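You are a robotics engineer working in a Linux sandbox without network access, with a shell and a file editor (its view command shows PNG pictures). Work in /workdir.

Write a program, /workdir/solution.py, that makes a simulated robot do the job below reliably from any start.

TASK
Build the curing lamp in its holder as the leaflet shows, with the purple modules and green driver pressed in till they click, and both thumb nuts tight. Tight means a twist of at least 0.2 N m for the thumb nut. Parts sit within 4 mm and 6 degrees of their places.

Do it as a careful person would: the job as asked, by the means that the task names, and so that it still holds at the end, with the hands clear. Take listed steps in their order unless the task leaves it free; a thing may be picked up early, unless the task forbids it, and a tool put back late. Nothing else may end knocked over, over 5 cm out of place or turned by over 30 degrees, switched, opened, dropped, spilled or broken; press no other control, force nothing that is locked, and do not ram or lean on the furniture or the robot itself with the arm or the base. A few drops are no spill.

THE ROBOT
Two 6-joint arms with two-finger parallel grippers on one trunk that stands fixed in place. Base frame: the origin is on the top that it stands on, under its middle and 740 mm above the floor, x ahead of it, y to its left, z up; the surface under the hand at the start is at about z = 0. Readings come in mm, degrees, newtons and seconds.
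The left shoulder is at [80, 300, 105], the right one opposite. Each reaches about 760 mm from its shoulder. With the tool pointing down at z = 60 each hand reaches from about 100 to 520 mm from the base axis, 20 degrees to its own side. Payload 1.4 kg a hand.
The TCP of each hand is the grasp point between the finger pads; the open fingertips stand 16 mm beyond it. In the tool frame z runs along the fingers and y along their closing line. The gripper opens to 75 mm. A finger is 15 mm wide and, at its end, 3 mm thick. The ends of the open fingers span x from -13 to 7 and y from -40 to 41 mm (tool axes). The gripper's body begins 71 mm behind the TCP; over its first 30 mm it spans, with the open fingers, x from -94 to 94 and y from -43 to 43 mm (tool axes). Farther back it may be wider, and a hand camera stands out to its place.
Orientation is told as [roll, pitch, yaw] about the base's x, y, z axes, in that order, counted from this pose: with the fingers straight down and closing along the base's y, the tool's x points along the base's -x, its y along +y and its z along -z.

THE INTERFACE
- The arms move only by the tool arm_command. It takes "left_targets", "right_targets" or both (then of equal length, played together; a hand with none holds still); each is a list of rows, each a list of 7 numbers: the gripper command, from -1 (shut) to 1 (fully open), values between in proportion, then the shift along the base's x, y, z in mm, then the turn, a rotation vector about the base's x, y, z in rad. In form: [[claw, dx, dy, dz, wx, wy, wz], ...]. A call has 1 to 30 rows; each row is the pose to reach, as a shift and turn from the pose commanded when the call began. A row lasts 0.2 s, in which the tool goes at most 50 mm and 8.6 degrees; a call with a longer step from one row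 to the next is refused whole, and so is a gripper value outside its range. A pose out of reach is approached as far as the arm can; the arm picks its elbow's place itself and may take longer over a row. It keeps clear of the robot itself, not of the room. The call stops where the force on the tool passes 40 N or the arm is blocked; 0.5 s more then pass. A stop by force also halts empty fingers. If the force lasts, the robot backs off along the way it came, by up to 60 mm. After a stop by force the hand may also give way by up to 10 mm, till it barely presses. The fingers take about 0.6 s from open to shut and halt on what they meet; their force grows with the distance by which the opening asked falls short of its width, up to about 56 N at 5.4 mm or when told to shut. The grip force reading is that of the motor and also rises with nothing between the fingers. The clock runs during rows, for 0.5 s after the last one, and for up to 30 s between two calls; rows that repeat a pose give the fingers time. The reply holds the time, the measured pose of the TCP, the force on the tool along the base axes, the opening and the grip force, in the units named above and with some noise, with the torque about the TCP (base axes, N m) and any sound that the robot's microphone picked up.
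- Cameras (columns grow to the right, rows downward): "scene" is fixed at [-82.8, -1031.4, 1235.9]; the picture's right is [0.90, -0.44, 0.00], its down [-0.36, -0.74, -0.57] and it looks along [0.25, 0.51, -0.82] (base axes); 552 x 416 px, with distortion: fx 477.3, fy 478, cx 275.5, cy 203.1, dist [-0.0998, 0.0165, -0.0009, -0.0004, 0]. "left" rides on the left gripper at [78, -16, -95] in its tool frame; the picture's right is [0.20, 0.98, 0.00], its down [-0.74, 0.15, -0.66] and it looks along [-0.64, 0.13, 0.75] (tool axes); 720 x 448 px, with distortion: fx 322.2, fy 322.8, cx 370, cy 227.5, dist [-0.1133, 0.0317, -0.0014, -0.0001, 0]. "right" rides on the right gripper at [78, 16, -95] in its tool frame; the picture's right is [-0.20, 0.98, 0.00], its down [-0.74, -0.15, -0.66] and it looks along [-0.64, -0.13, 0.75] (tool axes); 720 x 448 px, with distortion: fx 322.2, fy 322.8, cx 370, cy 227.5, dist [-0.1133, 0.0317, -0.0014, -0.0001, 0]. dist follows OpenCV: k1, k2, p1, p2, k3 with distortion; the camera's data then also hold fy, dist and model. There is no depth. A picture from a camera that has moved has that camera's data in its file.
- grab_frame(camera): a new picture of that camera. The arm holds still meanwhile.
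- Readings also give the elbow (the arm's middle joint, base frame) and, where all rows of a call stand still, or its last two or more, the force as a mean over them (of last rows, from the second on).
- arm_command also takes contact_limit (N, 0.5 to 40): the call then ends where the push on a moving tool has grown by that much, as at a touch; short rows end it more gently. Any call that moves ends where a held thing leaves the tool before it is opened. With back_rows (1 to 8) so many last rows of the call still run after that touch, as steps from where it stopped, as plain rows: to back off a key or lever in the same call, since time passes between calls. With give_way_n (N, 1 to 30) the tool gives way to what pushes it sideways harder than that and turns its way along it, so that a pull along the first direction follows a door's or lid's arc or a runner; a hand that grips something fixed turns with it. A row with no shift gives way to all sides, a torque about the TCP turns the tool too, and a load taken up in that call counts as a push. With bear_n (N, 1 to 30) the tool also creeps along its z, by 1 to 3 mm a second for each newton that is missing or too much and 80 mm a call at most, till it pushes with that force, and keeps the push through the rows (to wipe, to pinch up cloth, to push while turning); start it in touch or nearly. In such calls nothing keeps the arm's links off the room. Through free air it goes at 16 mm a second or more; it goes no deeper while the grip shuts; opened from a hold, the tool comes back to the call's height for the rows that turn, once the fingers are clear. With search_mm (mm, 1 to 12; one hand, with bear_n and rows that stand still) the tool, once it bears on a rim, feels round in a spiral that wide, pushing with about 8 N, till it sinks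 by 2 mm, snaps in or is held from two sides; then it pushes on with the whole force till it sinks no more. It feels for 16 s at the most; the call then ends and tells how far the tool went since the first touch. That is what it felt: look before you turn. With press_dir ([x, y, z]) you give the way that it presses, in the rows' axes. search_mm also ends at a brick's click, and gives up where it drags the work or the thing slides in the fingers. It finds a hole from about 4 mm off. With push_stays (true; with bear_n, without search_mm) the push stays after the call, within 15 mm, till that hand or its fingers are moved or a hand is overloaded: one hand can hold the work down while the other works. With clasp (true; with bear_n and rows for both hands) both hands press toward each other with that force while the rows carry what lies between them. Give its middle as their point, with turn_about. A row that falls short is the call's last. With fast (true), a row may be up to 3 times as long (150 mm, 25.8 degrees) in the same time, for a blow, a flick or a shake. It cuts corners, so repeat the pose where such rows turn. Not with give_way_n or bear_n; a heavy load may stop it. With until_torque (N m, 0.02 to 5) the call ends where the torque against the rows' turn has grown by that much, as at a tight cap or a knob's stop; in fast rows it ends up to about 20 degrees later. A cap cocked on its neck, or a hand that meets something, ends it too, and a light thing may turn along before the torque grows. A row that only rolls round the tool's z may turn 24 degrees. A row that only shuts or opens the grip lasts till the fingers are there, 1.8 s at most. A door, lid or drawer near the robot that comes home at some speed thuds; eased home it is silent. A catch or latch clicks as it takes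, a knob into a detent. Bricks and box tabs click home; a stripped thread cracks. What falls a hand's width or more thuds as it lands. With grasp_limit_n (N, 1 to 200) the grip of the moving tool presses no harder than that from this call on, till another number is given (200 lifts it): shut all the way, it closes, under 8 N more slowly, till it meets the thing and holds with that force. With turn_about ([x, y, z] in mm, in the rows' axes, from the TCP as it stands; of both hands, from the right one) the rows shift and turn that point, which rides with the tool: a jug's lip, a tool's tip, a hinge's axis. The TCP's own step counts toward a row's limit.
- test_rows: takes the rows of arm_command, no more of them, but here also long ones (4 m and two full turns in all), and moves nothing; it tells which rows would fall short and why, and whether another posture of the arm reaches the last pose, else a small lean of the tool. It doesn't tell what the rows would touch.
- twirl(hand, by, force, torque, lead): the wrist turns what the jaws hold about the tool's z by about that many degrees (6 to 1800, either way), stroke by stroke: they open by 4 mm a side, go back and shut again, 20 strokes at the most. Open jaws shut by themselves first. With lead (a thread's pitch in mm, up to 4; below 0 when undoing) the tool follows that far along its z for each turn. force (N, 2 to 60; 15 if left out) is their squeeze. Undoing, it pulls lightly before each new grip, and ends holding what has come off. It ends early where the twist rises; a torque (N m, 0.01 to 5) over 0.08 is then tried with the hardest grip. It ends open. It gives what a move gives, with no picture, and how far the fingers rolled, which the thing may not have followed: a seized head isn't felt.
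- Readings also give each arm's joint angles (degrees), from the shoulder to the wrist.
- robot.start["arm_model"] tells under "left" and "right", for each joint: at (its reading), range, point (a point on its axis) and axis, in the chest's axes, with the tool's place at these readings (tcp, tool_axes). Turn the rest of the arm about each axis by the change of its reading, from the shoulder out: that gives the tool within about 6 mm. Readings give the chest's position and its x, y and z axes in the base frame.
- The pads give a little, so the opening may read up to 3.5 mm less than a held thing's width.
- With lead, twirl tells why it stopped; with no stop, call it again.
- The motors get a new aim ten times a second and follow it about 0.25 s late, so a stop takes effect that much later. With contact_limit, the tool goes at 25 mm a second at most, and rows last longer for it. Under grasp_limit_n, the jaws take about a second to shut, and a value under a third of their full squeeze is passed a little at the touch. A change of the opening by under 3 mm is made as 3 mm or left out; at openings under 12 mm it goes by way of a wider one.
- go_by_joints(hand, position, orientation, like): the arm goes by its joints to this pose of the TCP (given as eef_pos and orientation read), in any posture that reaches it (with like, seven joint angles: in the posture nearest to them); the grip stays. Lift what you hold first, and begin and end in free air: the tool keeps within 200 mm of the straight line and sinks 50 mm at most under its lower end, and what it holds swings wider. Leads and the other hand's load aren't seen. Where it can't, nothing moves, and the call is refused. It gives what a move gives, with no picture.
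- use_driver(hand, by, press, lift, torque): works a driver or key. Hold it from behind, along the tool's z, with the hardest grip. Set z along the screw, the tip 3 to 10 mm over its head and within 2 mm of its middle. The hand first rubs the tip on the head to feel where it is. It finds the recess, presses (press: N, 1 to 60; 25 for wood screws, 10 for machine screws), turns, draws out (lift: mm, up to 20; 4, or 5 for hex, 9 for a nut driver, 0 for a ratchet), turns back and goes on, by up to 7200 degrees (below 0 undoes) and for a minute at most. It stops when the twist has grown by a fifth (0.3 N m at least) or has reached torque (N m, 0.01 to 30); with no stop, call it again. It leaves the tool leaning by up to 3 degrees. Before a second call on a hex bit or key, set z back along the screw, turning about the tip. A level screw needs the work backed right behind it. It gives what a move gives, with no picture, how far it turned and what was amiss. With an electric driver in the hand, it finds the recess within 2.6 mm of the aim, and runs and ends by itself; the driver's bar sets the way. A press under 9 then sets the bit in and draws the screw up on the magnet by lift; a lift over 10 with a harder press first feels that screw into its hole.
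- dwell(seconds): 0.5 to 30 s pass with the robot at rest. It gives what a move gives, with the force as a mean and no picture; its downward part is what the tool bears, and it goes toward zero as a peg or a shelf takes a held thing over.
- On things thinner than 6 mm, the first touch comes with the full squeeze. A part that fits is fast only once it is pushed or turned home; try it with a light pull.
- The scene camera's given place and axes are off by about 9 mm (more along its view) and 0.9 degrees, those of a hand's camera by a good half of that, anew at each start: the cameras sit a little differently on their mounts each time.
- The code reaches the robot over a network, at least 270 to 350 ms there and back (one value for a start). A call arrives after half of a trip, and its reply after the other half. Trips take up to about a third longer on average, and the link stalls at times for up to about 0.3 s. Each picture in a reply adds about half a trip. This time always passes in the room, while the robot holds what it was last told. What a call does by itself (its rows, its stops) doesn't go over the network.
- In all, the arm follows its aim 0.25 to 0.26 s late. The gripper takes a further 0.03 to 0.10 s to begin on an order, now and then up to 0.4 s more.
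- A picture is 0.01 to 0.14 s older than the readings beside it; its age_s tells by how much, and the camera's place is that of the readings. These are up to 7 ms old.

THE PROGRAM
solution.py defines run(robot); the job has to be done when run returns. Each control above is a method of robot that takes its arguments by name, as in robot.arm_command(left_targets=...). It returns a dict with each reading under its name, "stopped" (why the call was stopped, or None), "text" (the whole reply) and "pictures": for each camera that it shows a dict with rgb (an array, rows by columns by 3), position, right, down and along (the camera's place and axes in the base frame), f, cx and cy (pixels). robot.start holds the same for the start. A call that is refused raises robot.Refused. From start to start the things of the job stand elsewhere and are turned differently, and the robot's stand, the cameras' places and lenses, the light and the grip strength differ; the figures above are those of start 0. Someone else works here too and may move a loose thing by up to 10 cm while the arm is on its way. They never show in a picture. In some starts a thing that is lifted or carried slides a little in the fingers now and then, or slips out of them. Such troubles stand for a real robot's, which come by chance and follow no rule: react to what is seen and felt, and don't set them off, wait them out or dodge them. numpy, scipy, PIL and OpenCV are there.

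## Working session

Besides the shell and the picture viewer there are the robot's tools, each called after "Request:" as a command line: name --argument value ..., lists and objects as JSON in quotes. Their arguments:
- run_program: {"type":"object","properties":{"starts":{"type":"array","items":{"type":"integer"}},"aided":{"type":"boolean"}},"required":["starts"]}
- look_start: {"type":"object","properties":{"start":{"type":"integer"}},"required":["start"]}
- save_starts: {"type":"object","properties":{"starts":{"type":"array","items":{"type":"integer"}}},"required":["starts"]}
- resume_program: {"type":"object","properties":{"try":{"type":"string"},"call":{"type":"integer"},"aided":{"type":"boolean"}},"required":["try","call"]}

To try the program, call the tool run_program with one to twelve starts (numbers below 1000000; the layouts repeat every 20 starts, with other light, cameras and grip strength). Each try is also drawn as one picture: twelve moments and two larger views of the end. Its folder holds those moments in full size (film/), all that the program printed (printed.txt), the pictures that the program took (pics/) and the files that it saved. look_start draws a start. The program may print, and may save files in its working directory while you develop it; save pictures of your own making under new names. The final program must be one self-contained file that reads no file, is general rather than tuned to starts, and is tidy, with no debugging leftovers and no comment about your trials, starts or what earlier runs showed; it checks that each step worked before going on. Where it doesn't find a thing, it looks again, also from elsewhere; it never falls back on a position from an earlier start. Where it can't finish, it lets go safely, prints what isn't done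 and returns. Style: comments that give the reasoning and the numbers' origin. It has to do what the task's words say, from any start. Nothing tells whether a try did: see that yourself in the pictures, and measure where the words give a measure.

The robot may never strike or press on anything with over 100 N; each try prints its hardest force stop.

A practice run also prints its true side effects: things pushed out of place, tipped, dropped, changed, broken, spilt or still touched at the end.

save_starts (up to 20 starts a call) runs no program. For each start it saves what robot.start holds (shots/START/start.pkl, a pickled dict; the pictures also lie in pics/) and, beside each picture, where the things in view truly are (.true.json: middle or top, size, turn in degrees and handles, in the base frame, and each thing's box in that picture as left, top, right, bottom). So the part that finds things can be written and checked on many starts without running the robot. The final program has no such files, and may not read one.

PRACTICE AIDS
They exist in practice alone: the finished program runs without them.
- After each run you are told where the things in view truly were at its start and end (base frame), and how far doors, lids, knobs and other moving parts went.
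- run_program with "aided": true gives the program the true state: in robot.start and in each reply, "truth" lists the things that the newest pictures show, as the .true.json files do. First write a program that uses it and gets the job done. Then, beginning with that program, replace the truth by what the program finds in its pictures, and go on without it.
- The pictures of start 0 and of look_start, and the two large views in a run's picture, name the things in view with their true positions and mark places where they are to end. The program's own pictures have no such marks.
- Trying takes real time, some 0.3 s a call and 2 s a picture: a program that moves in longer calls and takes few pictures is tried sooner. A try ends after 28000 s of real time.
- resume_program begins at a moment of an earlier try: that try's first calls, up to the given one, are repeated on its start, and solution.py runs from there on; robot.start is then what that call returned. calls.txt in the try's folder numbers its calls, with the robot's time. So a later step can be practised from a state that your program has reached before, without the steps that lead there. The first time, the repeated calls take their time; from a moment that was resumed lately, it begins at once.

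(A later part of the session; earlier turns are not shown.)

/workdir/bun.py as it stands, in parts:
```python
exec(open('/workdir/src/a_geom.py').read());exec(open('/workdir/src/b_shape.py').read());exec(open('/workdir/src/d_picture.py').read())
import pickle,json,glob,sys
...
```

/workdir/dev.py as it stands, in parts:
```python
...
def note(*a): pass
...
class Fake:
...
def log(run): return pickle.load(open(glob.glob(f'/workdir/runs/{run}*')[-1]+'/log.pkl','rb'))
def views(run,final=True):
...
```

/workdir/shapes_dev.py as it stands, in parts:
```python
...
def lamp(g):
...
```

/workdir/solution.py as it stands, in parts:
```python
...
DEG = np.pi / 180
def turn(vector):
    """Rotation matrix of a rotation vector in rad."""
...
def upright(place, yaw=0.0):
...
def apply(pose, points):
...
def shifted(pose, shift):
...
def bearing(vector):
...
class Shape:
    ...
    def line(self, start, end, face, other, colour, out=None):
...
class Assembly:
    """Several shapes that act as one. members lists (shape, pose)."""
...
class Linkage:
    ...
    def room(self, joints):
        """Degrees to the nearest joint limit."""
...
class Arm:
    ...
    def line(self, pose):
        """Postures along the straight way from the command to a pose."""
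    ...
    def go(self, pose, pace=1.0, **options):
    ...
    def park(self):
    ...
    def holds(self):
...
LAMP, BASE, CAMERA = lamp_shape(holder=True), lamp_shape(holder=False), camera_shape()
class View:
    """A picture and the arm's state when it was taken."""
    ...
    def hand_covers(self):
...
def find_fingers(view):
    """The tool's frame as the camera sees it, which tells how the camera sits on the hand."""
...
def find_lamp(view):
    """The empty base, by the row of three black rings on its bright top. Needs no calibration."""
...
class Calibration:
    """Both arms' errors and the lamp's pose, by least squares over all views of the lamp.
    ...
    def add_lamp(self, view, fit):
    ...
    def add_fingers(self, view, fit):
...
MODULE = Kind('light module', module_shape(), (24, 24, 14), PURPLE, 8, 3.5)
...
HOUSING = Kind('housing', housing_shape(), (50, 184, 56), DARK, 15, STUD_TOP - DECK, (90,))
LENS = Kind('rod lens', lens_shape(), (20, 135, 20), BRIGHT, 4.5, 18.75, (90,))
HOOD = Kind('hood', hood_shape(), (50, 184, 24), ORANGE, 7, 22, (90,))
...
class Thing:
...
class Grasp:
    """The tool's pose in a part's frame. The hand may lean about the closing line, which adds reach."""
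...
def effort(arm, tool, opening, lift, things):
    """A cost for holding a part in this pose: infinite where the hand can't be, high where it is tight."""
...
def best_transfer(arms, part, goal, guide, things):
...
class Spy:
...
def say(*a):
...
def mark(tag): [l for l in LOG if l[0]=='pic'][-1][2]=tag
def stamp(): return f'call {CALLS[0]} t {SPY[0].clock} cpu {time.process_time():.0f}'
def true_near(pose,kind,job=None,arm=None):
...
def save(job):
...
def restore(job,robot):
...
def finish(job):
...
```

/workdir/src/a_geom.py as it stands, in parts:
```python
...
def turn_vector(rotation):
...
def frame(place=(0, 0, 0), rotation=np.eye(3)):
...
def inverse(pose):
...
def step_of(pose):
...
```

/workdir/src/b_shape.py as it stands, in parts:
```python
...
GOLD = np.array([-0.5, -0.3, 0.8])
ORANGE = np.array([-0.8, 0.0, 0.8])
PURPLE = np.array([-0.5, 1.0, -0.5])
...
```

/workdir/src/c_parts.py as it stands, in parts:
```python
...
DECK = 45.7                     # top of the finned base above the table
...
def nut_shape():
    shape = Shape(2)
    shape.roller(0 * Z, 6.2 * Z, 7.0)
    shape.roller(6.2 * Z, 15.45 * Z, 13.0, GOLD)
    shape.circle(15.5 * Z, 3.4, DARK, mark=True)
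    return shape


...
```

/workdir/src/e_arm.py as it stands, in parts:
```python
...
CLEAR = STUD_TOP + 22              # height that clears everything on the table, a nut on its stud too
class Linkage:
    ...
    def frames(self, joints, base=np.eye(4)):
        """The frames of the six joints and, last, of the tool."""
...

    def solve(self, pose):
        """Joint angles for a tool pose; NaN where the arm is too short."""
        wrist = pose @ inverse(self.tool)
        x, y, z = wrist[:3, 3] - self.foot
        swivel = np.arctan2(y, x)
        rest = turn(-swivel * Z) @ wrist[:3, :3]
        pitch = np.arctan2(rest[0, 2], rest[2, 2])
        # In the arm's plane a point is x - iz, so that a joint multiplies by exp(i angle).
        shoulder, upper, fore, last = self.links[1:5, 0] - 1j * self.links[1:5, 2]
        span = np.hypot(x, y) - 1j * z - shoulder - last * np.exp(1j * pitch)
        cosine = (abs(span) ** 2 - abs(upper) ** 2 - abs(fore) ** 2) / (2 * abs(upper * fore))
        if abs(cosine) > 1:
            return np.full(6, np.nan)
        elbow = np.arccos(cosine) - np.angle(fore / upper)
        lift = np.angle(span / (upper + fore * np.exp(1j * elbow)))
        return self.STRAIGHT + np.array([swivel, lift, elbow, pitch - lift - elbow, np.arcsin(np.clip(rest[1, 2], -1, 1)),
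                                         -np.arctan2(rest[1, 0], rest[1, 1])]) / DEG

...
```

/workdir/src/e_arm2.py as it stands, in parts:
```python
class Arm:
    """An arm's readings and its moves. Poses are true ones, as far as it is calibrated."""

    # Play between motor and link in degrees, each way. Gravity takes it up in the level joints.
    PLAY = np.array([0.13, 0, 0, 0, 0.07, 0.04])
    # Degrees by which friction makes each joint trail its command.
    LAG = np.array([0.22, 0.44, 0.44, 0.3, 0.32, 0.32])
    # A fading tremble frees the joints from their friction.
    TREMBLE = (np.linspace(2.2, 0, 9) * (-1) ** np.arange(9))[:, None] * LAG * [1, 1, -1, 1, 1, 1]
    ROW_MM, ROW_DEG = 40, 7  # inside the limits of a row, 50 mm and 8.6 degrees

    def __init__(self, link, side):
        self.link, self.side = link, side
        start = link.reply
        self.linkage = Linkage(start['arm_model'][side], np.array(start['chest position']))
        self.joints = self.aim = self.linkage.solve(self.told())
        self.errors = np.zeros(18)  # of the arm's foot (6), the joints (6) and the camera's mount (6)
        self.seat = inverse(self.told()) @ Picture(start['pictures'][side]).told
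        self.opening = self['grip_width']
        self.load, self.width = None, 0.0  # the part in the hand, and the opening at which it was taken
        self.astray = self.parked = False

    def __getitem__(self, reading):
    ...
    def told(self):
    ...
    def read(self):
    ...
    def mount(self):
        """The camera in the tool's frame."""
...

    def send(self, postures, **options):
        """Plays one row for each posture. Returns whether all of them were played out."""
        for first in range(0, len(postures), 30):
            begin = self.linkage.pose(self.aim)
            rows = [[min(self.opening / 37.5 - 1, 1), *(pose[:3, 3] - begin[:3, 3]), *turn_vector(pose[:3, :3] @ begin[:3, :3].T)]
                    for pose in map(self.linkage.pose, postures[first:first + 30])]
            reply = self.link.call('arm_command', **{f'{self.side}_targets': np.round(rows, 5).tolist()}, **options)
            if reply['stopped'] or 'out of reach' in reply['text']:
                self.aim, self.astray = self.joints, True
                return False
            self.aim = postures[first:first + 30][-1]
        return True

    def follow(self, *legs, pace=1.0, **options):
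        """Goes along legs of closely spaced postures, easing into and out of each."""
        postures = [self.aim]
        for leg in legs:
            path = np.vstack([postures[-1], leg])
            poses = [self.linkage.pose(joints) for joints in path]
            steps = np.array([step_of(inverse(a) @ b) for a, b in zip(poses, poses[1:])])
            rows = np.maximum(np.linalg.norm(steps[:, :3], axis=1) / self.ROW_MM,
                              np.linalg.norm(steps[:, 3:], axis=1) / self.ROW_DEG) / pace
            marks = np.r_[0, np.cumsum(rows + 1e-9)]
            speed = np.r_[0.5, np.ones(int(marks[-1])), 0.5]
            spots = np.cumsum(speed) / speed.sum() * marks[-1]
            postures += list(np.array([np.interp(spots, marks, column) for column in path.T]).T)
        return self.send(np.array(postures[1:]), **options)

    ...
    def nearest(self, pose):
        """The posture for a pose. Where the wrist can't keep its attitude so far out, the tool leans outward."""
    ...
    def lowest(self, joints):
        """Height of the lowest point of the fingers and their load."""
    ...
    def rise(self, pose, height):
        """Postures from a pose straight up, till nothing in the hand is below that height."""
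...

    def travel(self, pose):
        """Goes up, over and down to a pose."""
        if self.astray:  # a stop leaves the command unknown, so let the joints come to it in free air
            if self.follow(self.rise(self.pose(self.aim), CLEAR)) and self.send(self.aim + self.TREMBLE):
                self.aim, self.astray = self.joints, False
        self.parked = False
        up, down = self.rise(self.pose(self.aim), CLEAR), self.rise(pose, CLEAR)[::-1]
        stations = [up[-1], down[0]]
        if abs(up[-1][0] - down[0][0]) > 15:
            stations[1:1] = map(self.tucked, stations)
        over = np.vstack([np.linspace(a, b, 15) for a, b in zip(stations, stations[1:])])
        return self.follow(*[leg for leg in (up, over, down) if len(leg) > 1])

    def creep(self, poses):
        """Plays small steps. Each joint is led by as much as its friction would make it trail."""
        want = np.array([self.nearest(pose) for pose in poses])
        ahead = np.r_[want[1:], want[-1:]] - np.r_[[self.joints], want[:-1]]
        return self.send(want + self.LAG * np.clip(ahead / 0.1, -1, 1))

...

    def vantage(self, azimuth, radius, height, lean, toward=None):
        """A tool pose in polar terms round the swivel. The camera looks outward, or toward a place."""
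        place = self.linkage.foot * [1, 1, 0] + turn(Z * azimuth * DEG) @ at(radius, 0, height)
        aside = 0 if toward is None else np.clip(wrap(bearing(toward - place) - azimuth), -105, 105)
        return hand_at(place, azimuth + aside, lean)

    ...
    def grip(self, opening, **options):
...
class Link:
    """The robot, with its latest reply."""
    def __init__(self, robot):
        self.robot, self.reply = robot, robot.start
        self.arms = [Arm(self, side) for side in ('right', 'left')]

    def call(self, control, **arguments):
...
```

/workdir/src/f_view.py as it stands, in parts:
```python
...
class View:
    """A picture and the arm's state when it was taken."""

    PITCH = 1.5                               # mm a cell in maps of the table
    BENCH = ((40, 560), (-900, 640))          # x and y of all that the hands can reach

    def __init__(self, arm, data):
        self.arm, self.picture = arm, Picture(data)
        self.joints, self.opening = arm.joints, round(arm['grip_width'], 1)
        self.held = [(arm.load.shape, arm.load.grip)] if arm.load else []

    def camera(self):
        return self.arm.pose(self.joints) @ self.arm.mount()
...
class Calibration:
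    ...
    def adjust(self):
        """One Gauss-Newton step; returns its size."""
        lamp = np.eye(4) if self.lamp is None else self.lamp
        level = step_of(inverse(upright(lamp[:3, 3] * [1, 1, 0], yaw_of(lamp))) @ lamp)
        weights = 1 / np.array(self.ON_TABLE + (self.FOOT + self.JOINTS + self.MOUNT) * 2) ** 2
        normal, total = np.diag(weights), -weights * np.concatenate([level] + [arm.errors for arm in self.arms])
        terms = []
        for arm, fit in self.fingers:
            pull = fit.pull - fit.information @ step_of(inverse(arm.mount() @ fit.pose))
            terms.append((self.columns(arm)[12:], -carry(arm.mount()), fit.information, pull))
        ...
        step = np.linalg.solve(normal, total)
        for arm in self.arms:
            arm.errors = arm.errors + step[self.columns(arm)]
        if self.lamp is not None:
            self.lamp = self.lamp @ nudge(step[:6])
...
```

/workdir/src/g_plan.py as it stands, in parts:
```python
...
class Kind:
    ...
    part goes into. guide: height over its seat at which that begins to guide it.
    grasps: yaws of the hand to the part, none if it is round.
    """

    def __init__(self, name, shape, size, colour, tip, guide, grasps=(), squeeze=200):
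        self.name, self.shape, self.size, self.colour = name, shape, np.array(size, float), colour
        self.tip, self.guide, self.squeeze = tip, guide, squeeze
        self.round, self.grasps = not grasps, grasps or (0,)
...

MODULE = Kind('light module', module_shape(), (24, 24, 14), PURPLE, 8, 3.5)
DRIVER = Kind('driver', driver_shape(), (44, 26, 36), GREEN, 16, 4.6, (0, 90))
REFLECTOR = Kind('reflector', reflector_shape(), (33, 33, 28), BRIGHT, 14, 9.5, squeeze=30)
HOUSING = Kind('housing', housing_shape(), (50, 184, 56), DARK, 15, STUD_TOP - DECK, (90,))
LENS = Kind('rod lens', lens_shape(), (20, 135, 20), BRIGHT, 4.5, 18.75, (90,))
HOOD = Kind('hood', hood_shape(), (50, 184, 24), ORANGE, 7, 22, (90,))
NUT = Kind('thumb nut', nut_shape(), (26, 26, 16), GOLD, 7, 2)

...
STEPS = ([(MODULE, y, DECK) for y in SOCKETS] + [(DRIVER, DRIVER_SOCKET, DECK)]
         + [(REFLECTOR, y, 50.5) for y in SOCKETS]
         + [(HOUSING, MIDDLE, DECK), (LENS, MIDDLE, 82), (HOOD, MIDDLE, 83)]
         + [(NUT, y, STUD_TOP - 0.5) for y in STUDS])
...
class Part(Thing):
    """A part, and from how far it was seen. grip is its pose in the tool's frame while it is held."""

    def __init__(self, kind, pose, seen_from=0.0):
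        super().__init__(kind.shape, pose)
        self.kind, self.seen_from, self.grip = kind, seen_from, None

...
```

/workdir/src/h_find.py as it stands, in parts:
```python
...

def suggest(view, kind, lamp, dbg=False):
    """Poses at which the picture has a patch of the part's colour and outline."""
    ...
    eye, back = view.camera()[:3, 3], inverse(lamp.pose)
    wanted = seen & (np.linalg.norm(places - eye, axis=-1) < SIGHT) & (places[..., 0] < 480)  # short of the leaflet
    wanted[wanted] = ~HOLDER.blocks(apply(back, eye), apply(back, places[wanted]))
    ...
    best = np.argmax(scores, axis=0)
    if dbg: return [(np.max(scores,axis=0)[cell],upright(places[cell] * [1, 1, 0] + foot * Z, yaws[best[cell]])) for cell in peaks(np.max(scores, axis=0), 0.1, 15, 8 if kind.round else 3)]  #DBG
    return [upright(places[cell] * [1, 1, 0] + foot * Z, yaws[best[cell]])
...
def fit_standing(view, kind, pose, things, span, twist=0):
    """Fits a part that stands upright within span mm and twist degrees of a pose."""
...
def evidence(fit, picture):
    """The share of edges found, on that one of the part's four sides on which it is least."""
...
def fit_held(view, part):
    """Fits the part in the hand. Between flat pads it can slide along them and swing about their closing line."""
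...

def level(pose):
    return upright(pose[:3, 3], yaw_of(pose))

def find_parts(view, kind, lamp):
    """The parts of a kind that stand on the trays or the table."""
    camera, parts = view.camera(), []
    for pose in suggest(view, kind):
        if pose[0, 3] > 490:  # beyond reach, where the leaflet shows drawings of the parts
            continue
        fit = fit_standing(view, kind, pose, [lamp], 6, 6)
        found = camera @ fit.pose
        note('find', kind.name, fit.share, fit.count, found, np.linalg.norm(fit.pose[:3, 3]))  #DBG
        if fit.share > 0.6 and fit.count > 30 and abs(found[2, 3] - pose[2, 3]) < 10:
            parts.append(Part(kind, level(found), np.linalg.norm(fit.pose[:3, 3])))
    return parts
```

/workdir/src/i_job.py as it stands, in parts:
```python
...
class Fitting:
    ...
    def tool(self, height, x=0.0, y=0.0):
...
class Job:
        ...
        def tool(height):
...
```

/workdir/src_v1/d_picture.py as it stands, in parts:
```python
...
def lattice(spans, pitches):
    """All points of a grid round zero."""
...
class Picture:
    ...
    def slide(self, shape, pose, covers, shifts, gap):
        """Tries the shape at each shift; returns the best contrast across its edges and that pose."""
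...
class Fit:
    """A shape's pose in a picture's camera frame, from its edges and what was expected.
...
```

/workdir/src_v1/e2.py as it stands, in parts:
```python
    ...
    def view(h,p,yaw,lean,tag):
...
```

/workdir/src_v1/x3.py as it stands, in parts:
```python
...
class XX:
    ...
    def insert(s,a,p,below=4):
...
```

```bash
cd /workdir && python - <<'E'
import re
def sub(f,a,b,n=1):
    s=open('src/'+f).read();assert s.count(a)>=1,(f,a);open('src/'+f,'w').write(s.replace(a,b) if n==0 else s.replace(a,b,n))
# ---- arm
sub('e_arm.py','''    def solve(self, pose):
        """Joint angles''','''    def torques(self, joints, force):
        """What each joint must give, in N m, for the tool to push with a force."""
        *links, tool = self.frames(joints)
        return np.array([np.cross(link[:3, :3] @ axis, tool[:3, 3] - link[:3, 3]) @ force
                         for link, axis in zip(links, self.AXES)]) / 1000

    def solve(self, pose):
        """Joint angles''')
sub('e_arm2.py','''    # A fading tremble''','''    # The joints are springs; N m a degree, from how far they stay behind in a push.
    STIFFNESS = np.array([1.4, 1.4, 1.4, 0.17, 0.17, 0.17])
    # A fading tremble''')
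sub('e_arm2.py','''        self.joints = self.aim = self.linkage.solve(self.told())
''','''        # Where the joints are, where they are wanted, and what the motors were told to that end.
        self.joints = self.aim = self.command = self.linkage.solve(self.told())
''')
s=open('src/e_arm2.py').read()
a=s.index('    def send(');b=s.index('    def follow(')
s=s[:a]+'''    def give(self, joints, force=0 * Z):
        """Degrees by which the joints yield when the tool pushes with a force and bears its load."""
        return self.linkage.torques(joints, force + Z * (self.load.kind.weight if self.load else 0)) / self.STIFFNESS

    def send(self, postures, forces=0 * Z, **options):
        """Plays one row for each posture. Returns whether all of them were played out."""
        forces = np.broadcast_to(forces, (len(postures), 3))
        commands = [joints + self.give(joints, force) for joints, force in zip(postures, forces)]
        claw = min(self.opening / 37.5 - 1, 1)
        for first in range(0, len(commands), 30):
            begin, batch = self.linkage.pose(self.command), commands[first:first + 30]
            rows = [[claw, *(pose[:3, 3] - begin[:3, 3]), *turn_vector(pose[:3, :3] @ begin[:3, :3].T)]
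                    for pose in map(self.linkage.pose, batch)]
            reply = self.link.call('arm_command', **{f'{self.side}_targets': np.round(rows, 5).tolist()}, **options)
            if reply['stopped'] or 'out of reach' in reply['text']:
                self.aim, self.command, self.astray = self.joints, self.joints, True
                return False
            self.command = batch[-1]
        self.aim = postures[-1]
        return True

'''+s[b:]
a=s.index('    def travel(');b=s.index('        self.parked = False\n        up, down')
s=s[:a]+'''    def regain(self):
        """A stop leaves the command unknown. In free air the joints come to it, and so tell it."""
        for _ in range(3):
            if self.follow(self.rise(self.pose(), CLEAR)) and self.send(self.aim + self.TREMBLE):
                self.aim, self.command = self.joints, self.joints + self.give(self.joints)
                if self.lowest(self.joints) > CLEAR - 15:
                    self.astray = False
                    return

    def travel(self, pose):
        """Goes up, over and down to a pose."""
        if self.astray:
            self.regain()
'''+s[b:]
a=s.index('    def creep(');b=s.index('    def vantage(')
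s=s[:a]+'''    def creep(self, poses, forces=0 * Z):
        """Plays small steps. Each joint is led by as much as its friction would make it trail."""
        want = np.array([self.nearest(pose) for pose in poses])
        ahead = np.r_[want[1:], want[-1:]] - np.r_[[self.joints], want[:-1]]
        return self.send(want + self.LAG * np.clip(ahead / 0.1, -1, 1), forces)

    def settle(self, pose, within=0.6):
        """Brings the tool onto a pose close by, in free air."""
        want = self.nearest(pose)
        for _ in range(3):
            miss = np.linalg.norm(step_of(inverse(self.pose(want)) @ self.pose()))
            if miss < within or not self.send(want + self.TREMBLE):
                return
            # What is left shows that the command lay elsewhere than was thought; up to 2 mm may be friction.
            miss = np.linalg.norm(step_of(inverse(self.pose(want)) @ self.pose()))
            self.command = self.command + np.interp(miss, (within, 2, 4), (0, 0.6, 1)) * (self.joints - want)

'''+s[b:]
s=s.replace('''        self.robot, self.reply = robot, robot.start
''','''        self.robot, self.reply, self.snaps = robot, robot.start, 0
''').replace('''        for arm in self.arms:
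            arm.read()
''','''        self.snaps += 'snap' in self.reply['text']
        for arm in self.arms:
            arm.read()
''')
open('src/e_arm2.py','w').write(s)
# ---- kinds
sub('g_plan.py','''    grasps: yaws of the hand to the part, none if it is round.
''','''    weight: in N, from how far it makes the arm sag. grasps: yaws of the hand to the
    part, none if it is round. squeeze: in N; thin walls get less than the full grip.
''')
sub('g_plan.py','tip, guide, grasps=(), squeeze=200):','tip, guide, weight, grasps=(), squeeze=200):')
sub('g_plan.py','self.tip, self.guide, self.squeeze = tip, guide, squeeze','self.tip, self.guide, self.weight, self.squeeze = tip, guide, weight, squeeze')
for a,b in (('PURPLE, 8, 3.5)','PURPLE, 8, 3.5, 0.1)'),('GREEN, 16, 4.6, (0','GREEN, 16, 4.6, 0.6, (0'),('14, 9.5, squeeze','14, 9.5, 0.2, squeeze'),('STUD_TOP - DECK, (90','STUD_TOP - DECK, 2.6, (90'),('18.75, (90','18.75, 1.0, (90'),('7, 22, (90','7, 19, 0.6, (90'),('GOLD, 7, 2)','GOLD, 7, 2, 0.3)')): sub('g_plan.py',a,b)
sub('g_plan.py','''    """A part, and from how far it was seen. grip is its pose in the tool's frame while it is held."""

    def __init__(self, kind, pose, seen_from=0.0):
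        super().__init__(kind.shape, pose)
        self.kind, self.seen_from, self.grip = kind, seen_from, None''','''    """A part, and how well it was seen. grip is its pose in the tool's frame while it is held."""

    def __init__(self, kind, pose, merit=0.0):
        super().__init__(kind.shape, pose)
        self.kind, self.merit, self.grip = kind, merit, None''')
# ---- finder
s=open('src/h_find.py').read()
s=s[:s.index('def find_parts(')]+'''def find_parts(view, kind, lamp):
    """The parts of a kind that stand on the trays or the table."""
    camera, parts = view.camera(), []
    span, twist = (6, 0) if kind.round else (10, 90) if kind is DRIVER else (24, 15)  # how far a patch may be off
    for pose in suggest(view, kind, lamp):
        fit = fit_standing(view, kind, pose, [lamp], span, twist)
        found, sure = camera @ fit.pose, evidence(fit, view.picture)
        note('find', kind.name, fit.share, sure, fit.count, found, np.linalg.norm(fit.pose[:3, 3]))  #DBG
        # Far out stands the leaflet, whose drawings look like the parts.
        least = 0.35 if found[0, 3] < 445 else 0.55
        if fit.share > 0.6 and sure > least and fit.count > 30 and abs(found[2, 3] - pose[2, 3]) < 12:
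            parts.append(Part(kind, level(found), sure - np.linalg.norm(fit.pose[:3, 3]) / 400))
    return parts
'''
s=s.replace(', lamp, dbg=False):',', lamp):');s=re.sub(r'    if dbg:.*\n','',s)
s=s.replace(" & (places[..., 0] < 480)  # short of the leaflet","").replace("8 if kind.round else 3)","12 if kind.round else 4)")
s=s.replace('''def level(pose):''','''def fit_lamp(view, lamp, things, span):
    """Fits the lamp within span mm of where it is thought to be."""
    camera, covers = view.camera(), view.covers(things)
    expected = inverse(camera) @ lamp.pose
    shifts = lattice((span, span, span / 2), (1, 1, 1.5)) @ camera[:3, :3]
    start = view.picture.slide(lamp.shape, expected, covers, shifts, 1.5)[1]
    return Fit(view.picture, lamp.shape, expected, span * np.array([0.35, 0.35, 0.3, 0.04, 0.04, 0.09]), covers, 4, start)


def level(pose):''')
open('src/h_find.py','w').write(s)
sub('f_view.py','BENCH = ((40, 560), (-900, 640)) ','BENCH = ((20, 560), (-900, 800)) ')
sub('b_shape.py','ORANGE = ','BRASS = np.array([0.0, 0.15, 0.85])  # darker than the hood and less blue than all else\nORANGE = ')
sub('c_parts.py','13.0, GOLD)','13.0, BRASS)')
E
cat > t10.py <<'E'
from dev import *
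for run in sys.argv[1:]:
  for v in views(run):
    if v.kind is not NUT: continue
    if v.part:
        f=fit_held(v,v.part);print(run,v.call,v.tag,round(f.share,2),f.count,step_of(v.arm.mount()@f.pose@inverse(v.part.grip)))
    elif v.tag=='hover':
        print(run,v.call,[(p.pose[:3,3],round(p.merit,2)) for p in find_parts(v,NUT,v.lamp)])
    elif v.tag=='after':
        y=STEPS[v.d['done']];e=inverse(v.camera())@v.lamp.pose@frame((0,y[1],y[2]));f=Fit(v.picture,NUT.shape,e,(2,2,2,2,2,.01),v.covers([v.lamp]),6);print('after',f.share,f.count,step_of(inverse(e)@f.pose))
E
OMP_NUM_THREADS=1 python t10.py 019_start2; python - <<'E'
import sys;sys.path.insert(0,'/workdir')
import os;os.chdir('/workdir')
from dev import *
L=log('019_start2')
r=[l for l in L if l[0]=='call' and 'snap' in l[4]['text']][0];print(r[4].keys());print(r[4]['text']);print(Link(Fake(L[0][1])).arms[0].linkage.limits)
E
```

```text
019_start2 348 [(array([ 198.88, -487.5 ,    5.97]), np.float64(0.12)), (array([ 215.98, -420.88,    7.81]), np.float64(0.15))]
019_start2 356 held 0.8 32 [ 0.44 -0.02  0.46  0.   -0.86  0.  ]
019_start2 358 over 0.93 38 [-0.01 -0.06  0.17  0.   -0.73  0.  ]
after 0.7166666666666667 43 [-1.89  2.27 -0.46 -0.69 -0.48  0.  ]
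019_start2 421 [(array([ 217.58, -419.64,    6.61]), np.float64(0.24))]
019_start2 430 held 0.88 35 [ 0.59  0.05 -0.09  0.   -0.35 -0.  ]
019_start2 432 over 0.75 30 [-0.16  0.01  0.53  0.01 -0.89 -0.  ]
after 0.6166666666666667 37 [-1.76 -0.1  -0.02 -0.18 -0.61  0.  ]
dict_keys(['stopped', 'text', 'clock', 'left_eef_pos', 'left_orientation', 'left_contact_force', 'left_moment', 'left_grip_width', 'left_grip_force', 'left_joint angles', 'left_elbow', 'right_eef_pos', 'right_orientation', 'right_contact_force', 'right_moment', 'right_grip_width', 'right_grip_force', 'right_joint angles', 'right_elbow', "right joints allow a turn about the tool's z of", 'chest position', 'chest axes', 'heard', 'truth'])
clock: 196.8
left_eef_pos: [199.6, 501.9, 217.3]
left_orientation: [0.1, -17.1, 52.8]
left_contact_force: [0.3, 0.5, -0.1]
left_moment: [-0.02, 0.01, 0.01]
left_grip_width: 34.4
left_grip_force: 0.0
left_joint angles: [-55.3, -8.2, 0.0, 90.2, 80.9, 89.4, -2.4]
left_elbow: [49.9, 286.0, 366.0]
right_eef_pos: [302.8, -102.2, 71.2]
right_orientation: [-4.6, -3.5, 101.9]
right_contact_force: [0.2, 4.1, 15.4]
right_moment: [-0.28, 0.31, -0.04]
right_grip_width: 22.5
right_grip_force: 52.0
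right_joint angles: [45.7, 9.7, 0.0, 106.1, 58.4, 89.6, -56.1]
right_elbow: [105.0, -253.9, 365.0]
right joints allow a turn about the tool's z of: [180.0, -60.0]
chest position: [-0.1, -0.0, 104.9]
chest axes: [[1.0, 0.0, 0.0002], [0.0, 1.0, -0.0001], [-0.0002, 0.0001, 1.0]]
heard: snap
[[-148.  173.]
 [ -88.  118.]
 [   2.  175.]
 [ -88.   88.]
 [   2.  178.]
 [-118.  118.]]
```

```bash
cd /workdir && cat > src/i_job.py <<'E'
# ---------------------------------------------------------------------------
# Bringing a held part home
# ---------------------------------------------------------------------------


class Trouble(Exception):
    """The job can't go on."""


class Fitting:
    """A held part on its way to a seat. Heights count from the seat; x and y are the anchor's."""

    LIGHT = -2.5 * Z  # N; a push that just overcomes the friction of the joints
    REST = 2.6        # a module waits on its catch at 2 mm, and on the rim of its socket at 3.5

    def __init__(self, arm, anchor, goal):
        self.arm, self.anchor, self.kind = arm, anchor, arm.load.kind
        self.seat = inverse(anchor.pose) @ goal

    def tool(self, height, x=0.0, y=0.0, turned=np.eye(3)):
        return self.anchor.pose @ frame((x, y, height), turned) @ self.seat_at_origin()

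    def seat_at_origin(self):
        return frame(rotation=self.seat[:3, :3]) @ inverse(self.arm.load.grip)

    def offset(self):
        return (inverse(self.anchor.pose) @ self.arm.pose() @ self.arm.load.grip - self.seat)[:3, 3]
E
cat > src/i_job.py <<'E'
# ---------------------------------------------------------------------------
# Bringing a held part home
# ---------------------------------------------------------------------------


class Trouble(Exception):
    """The job can't go on."""


class Fitting:
    """A held part on its way to a seat. Heights count from the seat; x and y are the anchor's."""

    LIGHT = -2.5 * Z  # N; a push that just overcomes the friction of the joints
    REST = 2.6        # a module waits on its catch at 2 mm, and on the rim of its socket at 3.5

    def __init__(self, arm, anchor, goal):
        self.arm, self.anchor, self.kind = arm, anchor, arm.load.kind
        self.seat = inverse(anchor.pose) @ goal

    def tool(self, height, x=0.0, y=0.0, turned=np.eye(3)):
        part = frame(self.seat[:3, 3] + (x, y, height), turned @ self.seat[:3, :3])
        return self.anchor.pose @ part @ inverse(self.arm.load.grip)

    def offset(self):
        return (inverse(self.anchor.pose) @ self.arm.pose() @ self.arm.load.grip - self.seat)[:3, 3]

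    def height(self):
        return self.offset()[2]

    def sink(self, height):
        """Eases the part down and then leans on it. Pushed in free air it would drift aside."""
        poses = [self.tool(h) for h in np.r_[np.linspace(self.height(), height, 6)[1:], height, height]]
        self.arm.creep(poses, np.outer([0, 0, 0, 0, 0.5, 1, 1], self.LIGHT))
        say('sink', round(height, 1), self.offset(), self.arm['contact_force'])  #DBG

    def search(self):
        """Rubs the part round in a spiral on what holds it up. It trails the command by several mm."""
        height = self.height() - 1
        radii = np.r_[np.linspace(2, 9, 40), 6, 3, 0, 0]
        self.arm.creep([self.tool(height, r * np.cos(0.8 * i), r * np.sin(0.8 * i)) for i, r in enumerate(radii)], self.LIGHT)
        say('SEARCH', self.offset())  #DBG

    def lower(self):
        """Brings the part down in stages, with a search where it is held up. Returns whether it is down."""
        searches = 2
        while self.arm.holds() and not self.arm.astray:
            aim = self.height() - max(6, self.kind.guide / 6)
            aim = aim if aim > self.REST else -1
            self.sink(aim)
            if self.height() < self.REST and aim < 0:
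                return True
            if self.height() > aim + 2.5:
                if not searches:
                    break
                searches -= 1
                self.search()
        return False

    def hook(self):
        """The lens has 0.7 mm of room at each end. So one end goes in first and slides up to its wall."""
        def tool(end, depth, y, tilt):
            rise = self.kind.size[1] / 2 * np.sin(tilt * DEG)
            return self.tool(self.kind.guide - depth + rise, 0, end * y, turn(-X * end * tilt * DEG))

        end = max((-1, 1), key=lambda end: self.arm.linkage.room(self.arm.solve(tool(end, 0, 0, 5))))
        self.arm.creep([tool(end, -4, -3.5 * share, 5 * share) for share in (0.25, 0.5, 0.75, 1)])
        self.arm.settle(tool(end, -3, -3.5, 5), 1)
        self.arm.creep([tool(end, depth, -3.5, 5) for depth in (-1, 1, 3, 5, 6, 6)])
        say('hook in', end, self.offset())  #DBG
        self.arm.creep([tool(end, 6, y, 5) for y in (-2, -0.5, 1, 2.5, 3.5, 3.5)])
        say('hook at wall', self.offset(), self.arm['contact_force'])  #DBG
        self.arm.creep([tool(end, 6, 3.5, tilt) for tilt in np.linspace(5, 0, 8)], 1.0 * end * self.anchor.pose[:3, 1])
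        say('hook level', self.offset(), self.arm['contact_force'])  #DBG

    def click(self):
        """Presses till the catch snaps, which takes about 15 N."""
        snaps, posture, push = self.arm.link.snaps, self.arm.joints, 3
        for goal in (12, 16, 19, 22, 26):
            pushes = np.r_[np.linspace(push, goal, 2 + (goal - push) // 3)[1:], goal]
            self.arm.send([posture] * len(pushes), np.outer(pushes, -Z))
            push = goal
            say('press', goal, self.arm.link.snaps > snaps, self.offset(), step_of(inverse(self.arm.pose(posture)) @ self.arm.pose())[3:], self.arm['contact_force'])  #DBG
            if self.arm.link.snaps > snaps or self.arm.astray:
                break
        if not self.arm.astray:
            self.arm.send([posture] * 5, np.outer(np.linspace(push, 2, 6)[1:], -Z))

    def fast(self):
        """Whether the part stays down in a light pull."""
        height, posture = self.height(), self.arm.joints
        self.arm.send([posture] * 4, np.outer([1, 3, 5, 5], Z))
        rise = self.height() - height
        say('pull', rise, self.arm['contact_force'])  #DBG
        self.arm.send([posture] * 2)
        return self.arm.holds() and rise < 2

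    def caught(self):
        """Whether something holds the part from the sides. A free one follows 6 of the 10 mm, a held one 2."""
        height, ends = self.height() - 4, []
        for y in (5, -5, 0):
            self.arm.go(self.tool(height, 0, y), 0.3)
            ends.append(self.offset()[1])
        say('caught', ends[0] - ends[1], self.offset())  #DBG
        return ends[0] - ends[1] < 3.5

    def start_thread(self):
        """Sets a nut onto the chamfer of its stud, and turns it on under a light push."""
        self.sink(-2)
        if not self.caught():
            self.search()
            if not self.caught():
                return False
        height, path = self.height() - 1, []
        for angle in range(0, 200, 5):
            joints = self.arm.solve(self.tool(height, turned=turn(-Z * angle * DEG)))
            if self.arm.linkage.room(joints) < 2:
                break
            path.append(joints)
        if path:
            self.arm.follow(path, pace=2, forces=self.LIGHT, fast=True)
        say('started', 5 * len(path), self.offset(), self.arm['moment'])  #DBG
        return self.fast()

    def insert(self):
        """Takes the part from just over its guide to its seat. Returns whether it is home."""
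        if self.kind is NUT:
            return self.start_thread()
        if self.kind is LENS:
            self.hook()
        snaps, down = self.arm.link.snaps, self.lower()
        if self.kind not in (MODULE, DRIVER):
            return down
        if not self.arm.holds() or self.arm.astray:
            return False
        self.click()
        return self.arm.link.snaps > snaps or self.fast()


# ---------------------------------------------------------------------------
# The job
# ---------------------------------------------------------------------------


class Job:
    # Where a hand looks from when it seeks something: azimuth, radius, height and lean.
    LOOKOUTS = [(azimuth, radius, height, lean) for radius, height, lean in ((180, 190, 10), (300, 180, 15))
                for azimuth in (0, 35, 70, -35, -70)]

    def __init__(self, robot):
        self.link = Link(robot)
        self.calibration = Calibration(self.link.arms)
        self.arms = []    # those that are calibrated
        self.lamp = None  # the base with all that is mounted on it
        self.loose = []
        self.steps = list(STEPS)

    def look(self, arm):
        return View(arm, self.link.robot.grab_frame(camera=arm.side)['pictures'][arm.side])

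    def travel(self, arm, pose):
        for other in self.link.arms:
            if other is not arm:
                other.park()
        return arm.travel(pose)

    def look_from(self, arm, *vantage):
        arm.opening = 4  # shut fingers hide least
        self.travel(arm, arm.vantage(*vantage))
        return self.look(arm)

    # ----- Getting to know the robot and the table -----

    def calibrate(self, arm):
        """Finds the lamp with this arm's camera and views it from all round. Returns the views."""
        calibration, views, vantages = self.calibration, [], self.LOOKOUTS
        if calibration.lamp is not None:
            way = calibration.lamp[:3, 3] - arm.linkage.foot
            radius = np.clip(np.linalg.norm(way) - 180, 180, 380)
            vantages = [(bearing(way) + aside, radius, 190, 10 + (radius - 180) / 15) for aside in (0, 15, -15)]
        for vantage in vantages:
            views.append(self.look_from(arm, *vantage))
            fit = find_lamp(views[-1])
            say('first', arm.side, fit and (round(fit.share, 2), fit.count))  #DBG
            if fit and fit.share > 0.7:
                calibration.add_lamp(views[-1], fit)
                break
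        else:
            return []
        # Near and far and to both sides, so that every joint's error shows. x stays short of the leaflet.
        for aside, radius, lean in ((-45, 200, 10), (-30, 440, 20), (30, 440, 20), (45, 200, 10)):
            azimuth = np.clip(bearing(calibration.lamp[:3, 3] - arm.linkage.foot) + aside, -70, 70)
            view = self.look_from(arm, azimuth, min(radius, 320 / np.cos(azimuth * DEG)), 165, lean, calibration.lamp[:3, 3])
            views.append(view)
            fit = find_lamp(view)
            if not fit or fit.share < 0.7:
                fit = Fit(view.picture, LAMP, inverse(view.camera()) @ calibration.lamp, (9, 9, 9, 2, 2, 2), view.hand_covers(), 14)
            say('cal', round(fit.share, 2), fit.count, step_of(inverse(calibration.lamp) @ view.camera() @ fit.pose))  #DBG
            if fit.share > 0.7 and fit.count > 80:
                calibration.add_lamp(view, fit)
        self.arms.append(arm)
        return views

    def prepare(self):
        right, left = self.link.arms
        for arm in (right, left):
            view = View(arm, self.link.robot.start['pictures'][arm.side])
            self.calibration.add_fingers(view, find_fingers(view))
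        views = []
        for arm in (right, left, right):  # an arm that didn't find the lamp may learn of it from the other
            if arm not in self.arms:
                views += self.calibrate(arm)
        if not self.arms:
            raise Trouble('the lamp base was not found')
        self.lamp = Thing(Assembly((BASE, np.eye(4))), self.calibration.lamp)
        for view in views:
            self.notice(view)

    def known(self, kind):
        return [part for part in self.loose if part.kind is kind]

    def notice(self, view):
        """Enters the parts that a view shows. The best sightings hold, as many as there are parts left."""
        wanted = [step[0] for step in self.steps]
        for kind in dict.fromkeys(wanted):
            kept = []
            for part in sorted(self.known(kind) + find_parts(view, kind, self.lamp), key=lambda part: -part.merit):
                if all(np.linalg.norm((part.pose - other.pose)[:2, 3]) > kind.size[1] for other in kept):
                    kept.append(part)
            self.loose = [part for part in self.loose if part.kind is not kind] + kept[:wanted.count(kind)]

    def survey(self, kind):
        """Looks over the table till a part of this kind turns up."""
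        say('SURVEY', kind.name, stamp())  #DBG
        for radius in sorted({vantage[1] for vantage in self.LOOKOUTS}):
            for arm in sorted(self.arms, key=lambda arm: arm.parked):
                for vantage in sorted(vantage for vantage in self.LOOKOUTS if vantage[1] == radius):
                    self.notice(self.look_from(arm, *vantage))
                    if self.known(kind):
                        return
        raise Trouble(f'no {kind.name} was found')

    def track_lamp(self, view, span, things=()):
        """The base has a millimetre of play in its holder, and the calibration errs by up to four."""
        fit = fit_lamp(view, self.lamp, things, span)
        say('lamp', round(fit.share, 2), fit.count, step_of(inverse(self.lamp.pose) @ view.camera() @ fit.pose))  #DBG
        if fit.share > 0.5 and fit.count > 30:
            self.lamp.pose = view.camera() @ fit.pose

    def things(self, but):
        return [self.lamp] + [part for part in self.loose if part is not but]

    # ----- Moving a part -----

    def plan(self, kind, goal):
        for _ in range(2):
            if not self.known(kind):
                self.survey(kind)
            way = min((best_transfer(self.arms, part, goal, kind.guide, self.things(part)) for part in self.known(kind)),
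                      key=lambda way: way.cost)
            if way.cost < np.inf:
                return way
            say('NO WAY', kind.name, [(p.kind.name, p.pose[:3, 3]) for p in self.loose])  #DBG
            self.loose = []  # what seems to be in the way may have been moved, or misread
        raise Trouble(f'the {kind.name} is out of reach')

    def refit(self, view, part, span, twist):
        fit = fit_standing(view, part.kind, part.pose, [self.lamp], span, twist)
        say('refit', span, round(fit.share, 2), fit.count, round(evidence(fit, view.picture), 2), step_of(inverse(part.pose) @ view.camera() @ fit.pose), (view.camera() @ fit.pose)[2, 3].round(1))  #DBG
        if fit.share > 0.55:
            part.pose, part.merit = level(view.camera() @ fit.pose), np.inf
        return fit.share > 0.55

    def pick(self, way):
        """Looks at the part from above and from close by, and takes it. Returns whether it is in the hand."""
        arm, part, kind = way.arm, way.part, way.part.kind
        part.pose = way.origin

        def tool(height):
            return shifted(part.pose @ way.grasp.pose, height * Z)

        free = kind.size[2] - kind.tip  # the fingertips are over the part from this height on
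        arm.opening = way.grasp.opening
        self.travel(arm, tool(free + 35) @ frame(X * kind.size[1] / 4))  # drawn back, to have both ends in view
        view = self.look(arm)
        mark('hover')  #DBG
        there = self.refit(view, part, 20, 6)
        if there:
            self.notice(view)
            if effort(arm, tool(0), arm.opening, 15, self.things(part)) == np.inf:
                say('REPLAN')  #DBG
                return False
            arm.follow(arm.line(tool(free + 12)), arm.line(tool(10))[-1:])
            arm.creep([tool(height) for height in (7, 4, 4)])
            view = self.look(arm)
            mark('near')  #DBG
            there = self.refit(view, part, 3, 0)
        if there:
            arm.creep([tool(height) for height in (2, 0, 0)])
            arm.settle(tool(0), 1.5)
            say('at grasp', step_of(inverse(tool(0)) @ arm.pose()))  #DBG
            arm.grip(0, grasp_limit_n=kind.squeeze)
            say('grip', arm['grip_width'], arm['grip_force'])  #DBG
            there = abs(arm['grip_width'] - way.grasp.width + 1) < 3
        self.loose.remove(part)
        if not there:
            say('NOT THERE', true_near(part.pose, kind))  #DBG
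            arm.grip(way.grasp.opening)
            self.notice(view)
            return False
        part.grip = inverse(arm.pose()) @ part.pose
        part.grip[1, 3] = 0  # the fingers have centred it
        arm.load, arm.width = part, arm['grip_width']
        return True

    def check_grip(self, view):
        part = view.arm.load
        fit = fit_held(view, part)
        grip = view.arm.mount() @ fit.pose
        say('in hand', round(fit.share, 2), fit.count, step_of(grip @ inverse(part.grip)), 'tip', apply(inverse(grip), 16 * Z)[2].round(1))  #DBG
        if fit.share > 0.45:
            part.grip = grip
            view.held = [(part.shape, grip)]

    def align(self, fitting):
        """Brings the held part just over its guide. Part and lamp show in one picture, so the arm's errors drop out."""
        arm, guide = fitting.arm, fitting.kind.guide
        self.travel(arm, fitting.tool(guide + 20))  # from here the seat shows in front of the part
        for span in (7, 3, 3, 3):
            if not arm.holds():
                return False
            view = self.look(arm)
            mark('over' if span > 3 else 'close')  #DBG
            self.check_grip(view)
            self.track_lamp(view, span)
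            say('aligned', fitting.offset())  #DBG
            if np.linalg.norm((fitting.offset() - (guide + 3) * Z) * [1, 1, 0.4]) < 0.9:
                break
            arm.go(fitting.tool(guide + 4), 0.3)
            arm.settle(fitting.tool(guide + 3))
        return arm.holds()

    def release(self, way):
        arm, part = way.arm, way.part
        arm.send([arm.joints])  # ends the push, or the hand would drop as the fingers open
        part.pose, arm.load = arm.pose() @ part.grip, None
        arm.grip(min(way.grasp.width + 10, 75))
        arm.go(shifted(arm.pose(), (part.kind.size[2] + 20) * Z))

    def deliver(self, way):
        """Takes the held part to its seat and lets go of it. Returns whether it got there."""
        arm, part = way.arm, way.part
        fitting = Fitting(arm, self.lamp, way.goal)
        for _ in range(5):
            if self.align(fitting) and fitting.insert():
                self.release(way)
                return True
            if not arm.holds():
                say('LOST', arm['grip_width'], arm.pose()[:3, 3], true_near(arm.pose(), part.kind, self, arm))  #DBG
                arm.load, part.merit = None, -np.inf
                self.loose.append(part)  # it may well have fallen back to where it stood
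                return False
            say('AGAIN', stamp())  #DBG
        raise Trouble(f'the {part.kind.name} does not go in')

    def seated(self, arm, part, seat):
        """Where the part has come to lie on the base, if that is its seat."""
        view = self.look(arm)
        mark('after')  #DBG
        self.track_lamp(view, 4, [part])
        expected = inverse(view.camera()) @ self.lamp.pose @ seat
        fit = Fit(view.picture, part.shape, expected, (2, 2, 0.5, 1, 1, 0.01 if part.kind.round else 1), view.covers([self.lamp]), 6)
        miss = step_of(inverse(expected) @ fit.pose)
        say('seated', round(fit.share, 2), fit.count, miss, true_near(self.lamp.pose @ seat, part.kind))  #DBG
        return seat @ upright(miss[:3] * [1, 1, 0], miss[5]) if fit.share > 0.55 and part.kind in (HOUSING, HOOD, LENS) else seat

    def mount(self, kind, seat):
        for _ in range(8):
            way = self.plan(kind, self.lamp.pose @ seat)
            say('==', kind.name, way.arm.side, 'lean', way.grasp.lean, 'cost', round(way.cost, 1), way.part.pose[:3, 3], 'known', len(self.loose), stamp())  #DBG
            if self.pick(way) and self.deliver(way):
                return self.seated(way.arm, way.part, seat)
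        raise Trouble(f'the {kind.name} could not be mounted')

    # ----- The nuts -----

    def stroke(self, arm, pose, grasp):
        """The postures of the widest clockwise turn that the arm can give a nut."""
        tools = [pose @ upright(0 * Z, yaw) @ grasp.pose for yaw in range(0, 360, 5)]
        postures = sorted((arm.solve(tool) for tool in tools if effort(arm, tool, 36, 8, []) < np.inf), key=lambda joints: joints[5])
        gaps = np.flatnonzero(np.diff([joints[5] for joints in postures]) > 8) + 1
        return max(np.split(np.array(postures), gaps), key=len)

    def tighten(self, seat):
        """Runs a nut down in strokes of the wrist, and pulls it tight."""
        end = shifted(seat, -6 * Z)  # where it ends; the pads are long enough for all the way
        arm, grasp = max(((arm, Grasp(NUT, 0, lean)) for arm in self.arms for lean in (0, 6, 12, 18)),
                         key=lambda choice: len(self.stroke(choice[0], self.lamp.pose @ end, choice[1])) - 1.5 * choice[1].lean)
        path = self.stroke(arm, self.lamp.pose @ end, grasp)
        say('stroke', arm.side, grasp.lean, 5 * len(path), stamp())  #DBG
        if len(path) < 12:
            raise Trouble('a thumb nut is out of reach')
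        arm.opening = 38
        self.travel(arm, shifted(arm.pose(path[len(path) // 2]), 25 * Z))
        self.track_lamp(self.look(arm), 7, [Thing(NUT.shape, self.lamp.pose @ seat)])
        path = self.stroke(arm, self.lamp.pose @ end, grasp)
        arm.go(arm.pose(path[len(path) // 2]), 0.3)
        arm.follow(path[len(path) // 2::-1], pace=3, fast=True)
        idle = []
        for _ in range(3000 // (5 * len(path))):  # 6 mm of a 1 mm thread take 2200 degrees
            arm.grip(0, grasp_limit_n=35)
            if abs(arm['grip_width'] - 25) > 3:
                raise Trouble('a thumb nut came off its stud')
            arm.follow(path, pace=3, fast=True)
            twist = arm['moment'][2]
            say('turned', twist, arm['contact_force'], arm['grip_width'])  #DBG
            arm.grip(36)
            arm.follow(path[::-1], pace=3, fast=True)
            if len(idle) > 2 and twist > np.median(idle) + 0.08 and self.pull_tight(arm, path, np.median(idle)):
                arm.go(shifted(arm.pose(), 30 * Z))
                return
            idle.append(twist)
        raise Trouble('a thumb nut does not get tight')

    def pull_tight(self, arm, path, idle):
        """Turns on in small steps with the full grip till the twist is well over the 0.2 N m that is asked."""
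        arm.grip(0, grasp_limit_n=200)
        twist = 0.0
        for joints in path[1:11]:
            arm.send([joints] * 2)
            twist = max(twist, arm['moment'][2] - idle)
            say('tight', round(twist, 2), arm['moment'][2], arm['contact_force'], arm.joints[5].round(1))  #DBG
            if twist > 0.35:
                break
        arm.grip(36)
        arm.follow(path[:1])
        return twist > 0.28

    def build(self):
        if self.lamp is None:  #DBG
            self.prepare()  #DBG
        #FINAL self.prepare()
        while self.steps:
            save(self)  #DBG
            kind, y, z = self.steps[0]
            seat = self.mount(kind, frame((0, y, z)))
            if kind is NUT:
                self.tighten(seat)
                seat = shifted(seat, -5.5 * Z)
            self.lamp.shape.members.append((kind.shape, seat))
            self.steps.pop(0)

    def withdraw(self):
        for arm in self.link.arms:
            if arm.load is None:
                arm.park()


def run(robot):
    robot = Spy(robot)  #DBG
    job = Job(robot)
    job = restore(job, robot)  #DBG
    try:
        job.build()
    except Trouble as trouble:
        print(f'Not done, as {trouble}:', ', '.join(step[0].name for step in job.steps))
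    finally:  #DBG
        finish(job)  #DBG
    job.withdraw()
E
./mk.py && python -m pyflakes solution.py 2>&1 | head
```

```text
python3.13: No module named pyflakes
```

```bash
cd /workdir && sed -i 's/\[:2, 3\]) > kind.size\[1\] for other in kept/[:2, 3]) > kind.size[1] + 15 for other in kept/' src/i_job.py && cat > chk.py <<'E'
import symtable,builtins,sys,ast,re
src=open('solution.py').read();t=symtable.symtable(src,'s','exec');G={s.get_name() for s in t.get_symbols() if s.is_assigned() or s.is_imported() or s.is_namespace()}|set(dir(builtins))
def walk(t):
    for s in t.get_symbols():
        if s.is_global() and s.is_referenced() and s.get_name() not in G: print('undefined',s.get_name(),t.get_name())
    for c in t.get_children(): walk(c)
walk(t)
T=ast.parse(src);defs={n.name for n in ast.walk(T) if isinstance(n,(ast.FunctionDef,ast.ClassDef))}|{n.attr for n in ast.walk(T) if isinstance(n,ast.Attribute) and isinstance(n.ctx,ast.Store)}|{n.id for n in ast.walk(T) if isinstance(n,ast.Name) and isinstance(n.ctx,ast.Store)}
used={n.attr for n in ast.walk(T) if isinstance(n,ast.Attribute) and isinstance(n.ctx,ast.Load) and not(isinstance(n.value,ast.Name) and n.value.id in('np','cv2'))}
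import numpy as np
print('attrs?',sorted(used-defs-set(dir(np.ndarray))-set(dir(list))-set(dir(dict))-set(dir(str))))
names={n.id for n in ast.walk(T) if isinstance(n,ast.Name) and isinstance(n.ctx,ast.Load)}
print('unused',sorted(d for d in defs-used-names if not d.startswith('_')))
E
./mk.py && python chk.py
```

```text
attrs? ['Pickler', 'Unpickler', '__module__', '__name__', 'as_matrix', 'as_rotvec', 'equations', 'from_euler', 'from_matrix', 'grab_frame', 'inv', 'matrix_rank', 'neighbors', 'norm', 'process_time', 'simplices', 'time']
unused ['OUT', 'persistent_id', 'persistent_load', 'run', 'tilt_of']
```

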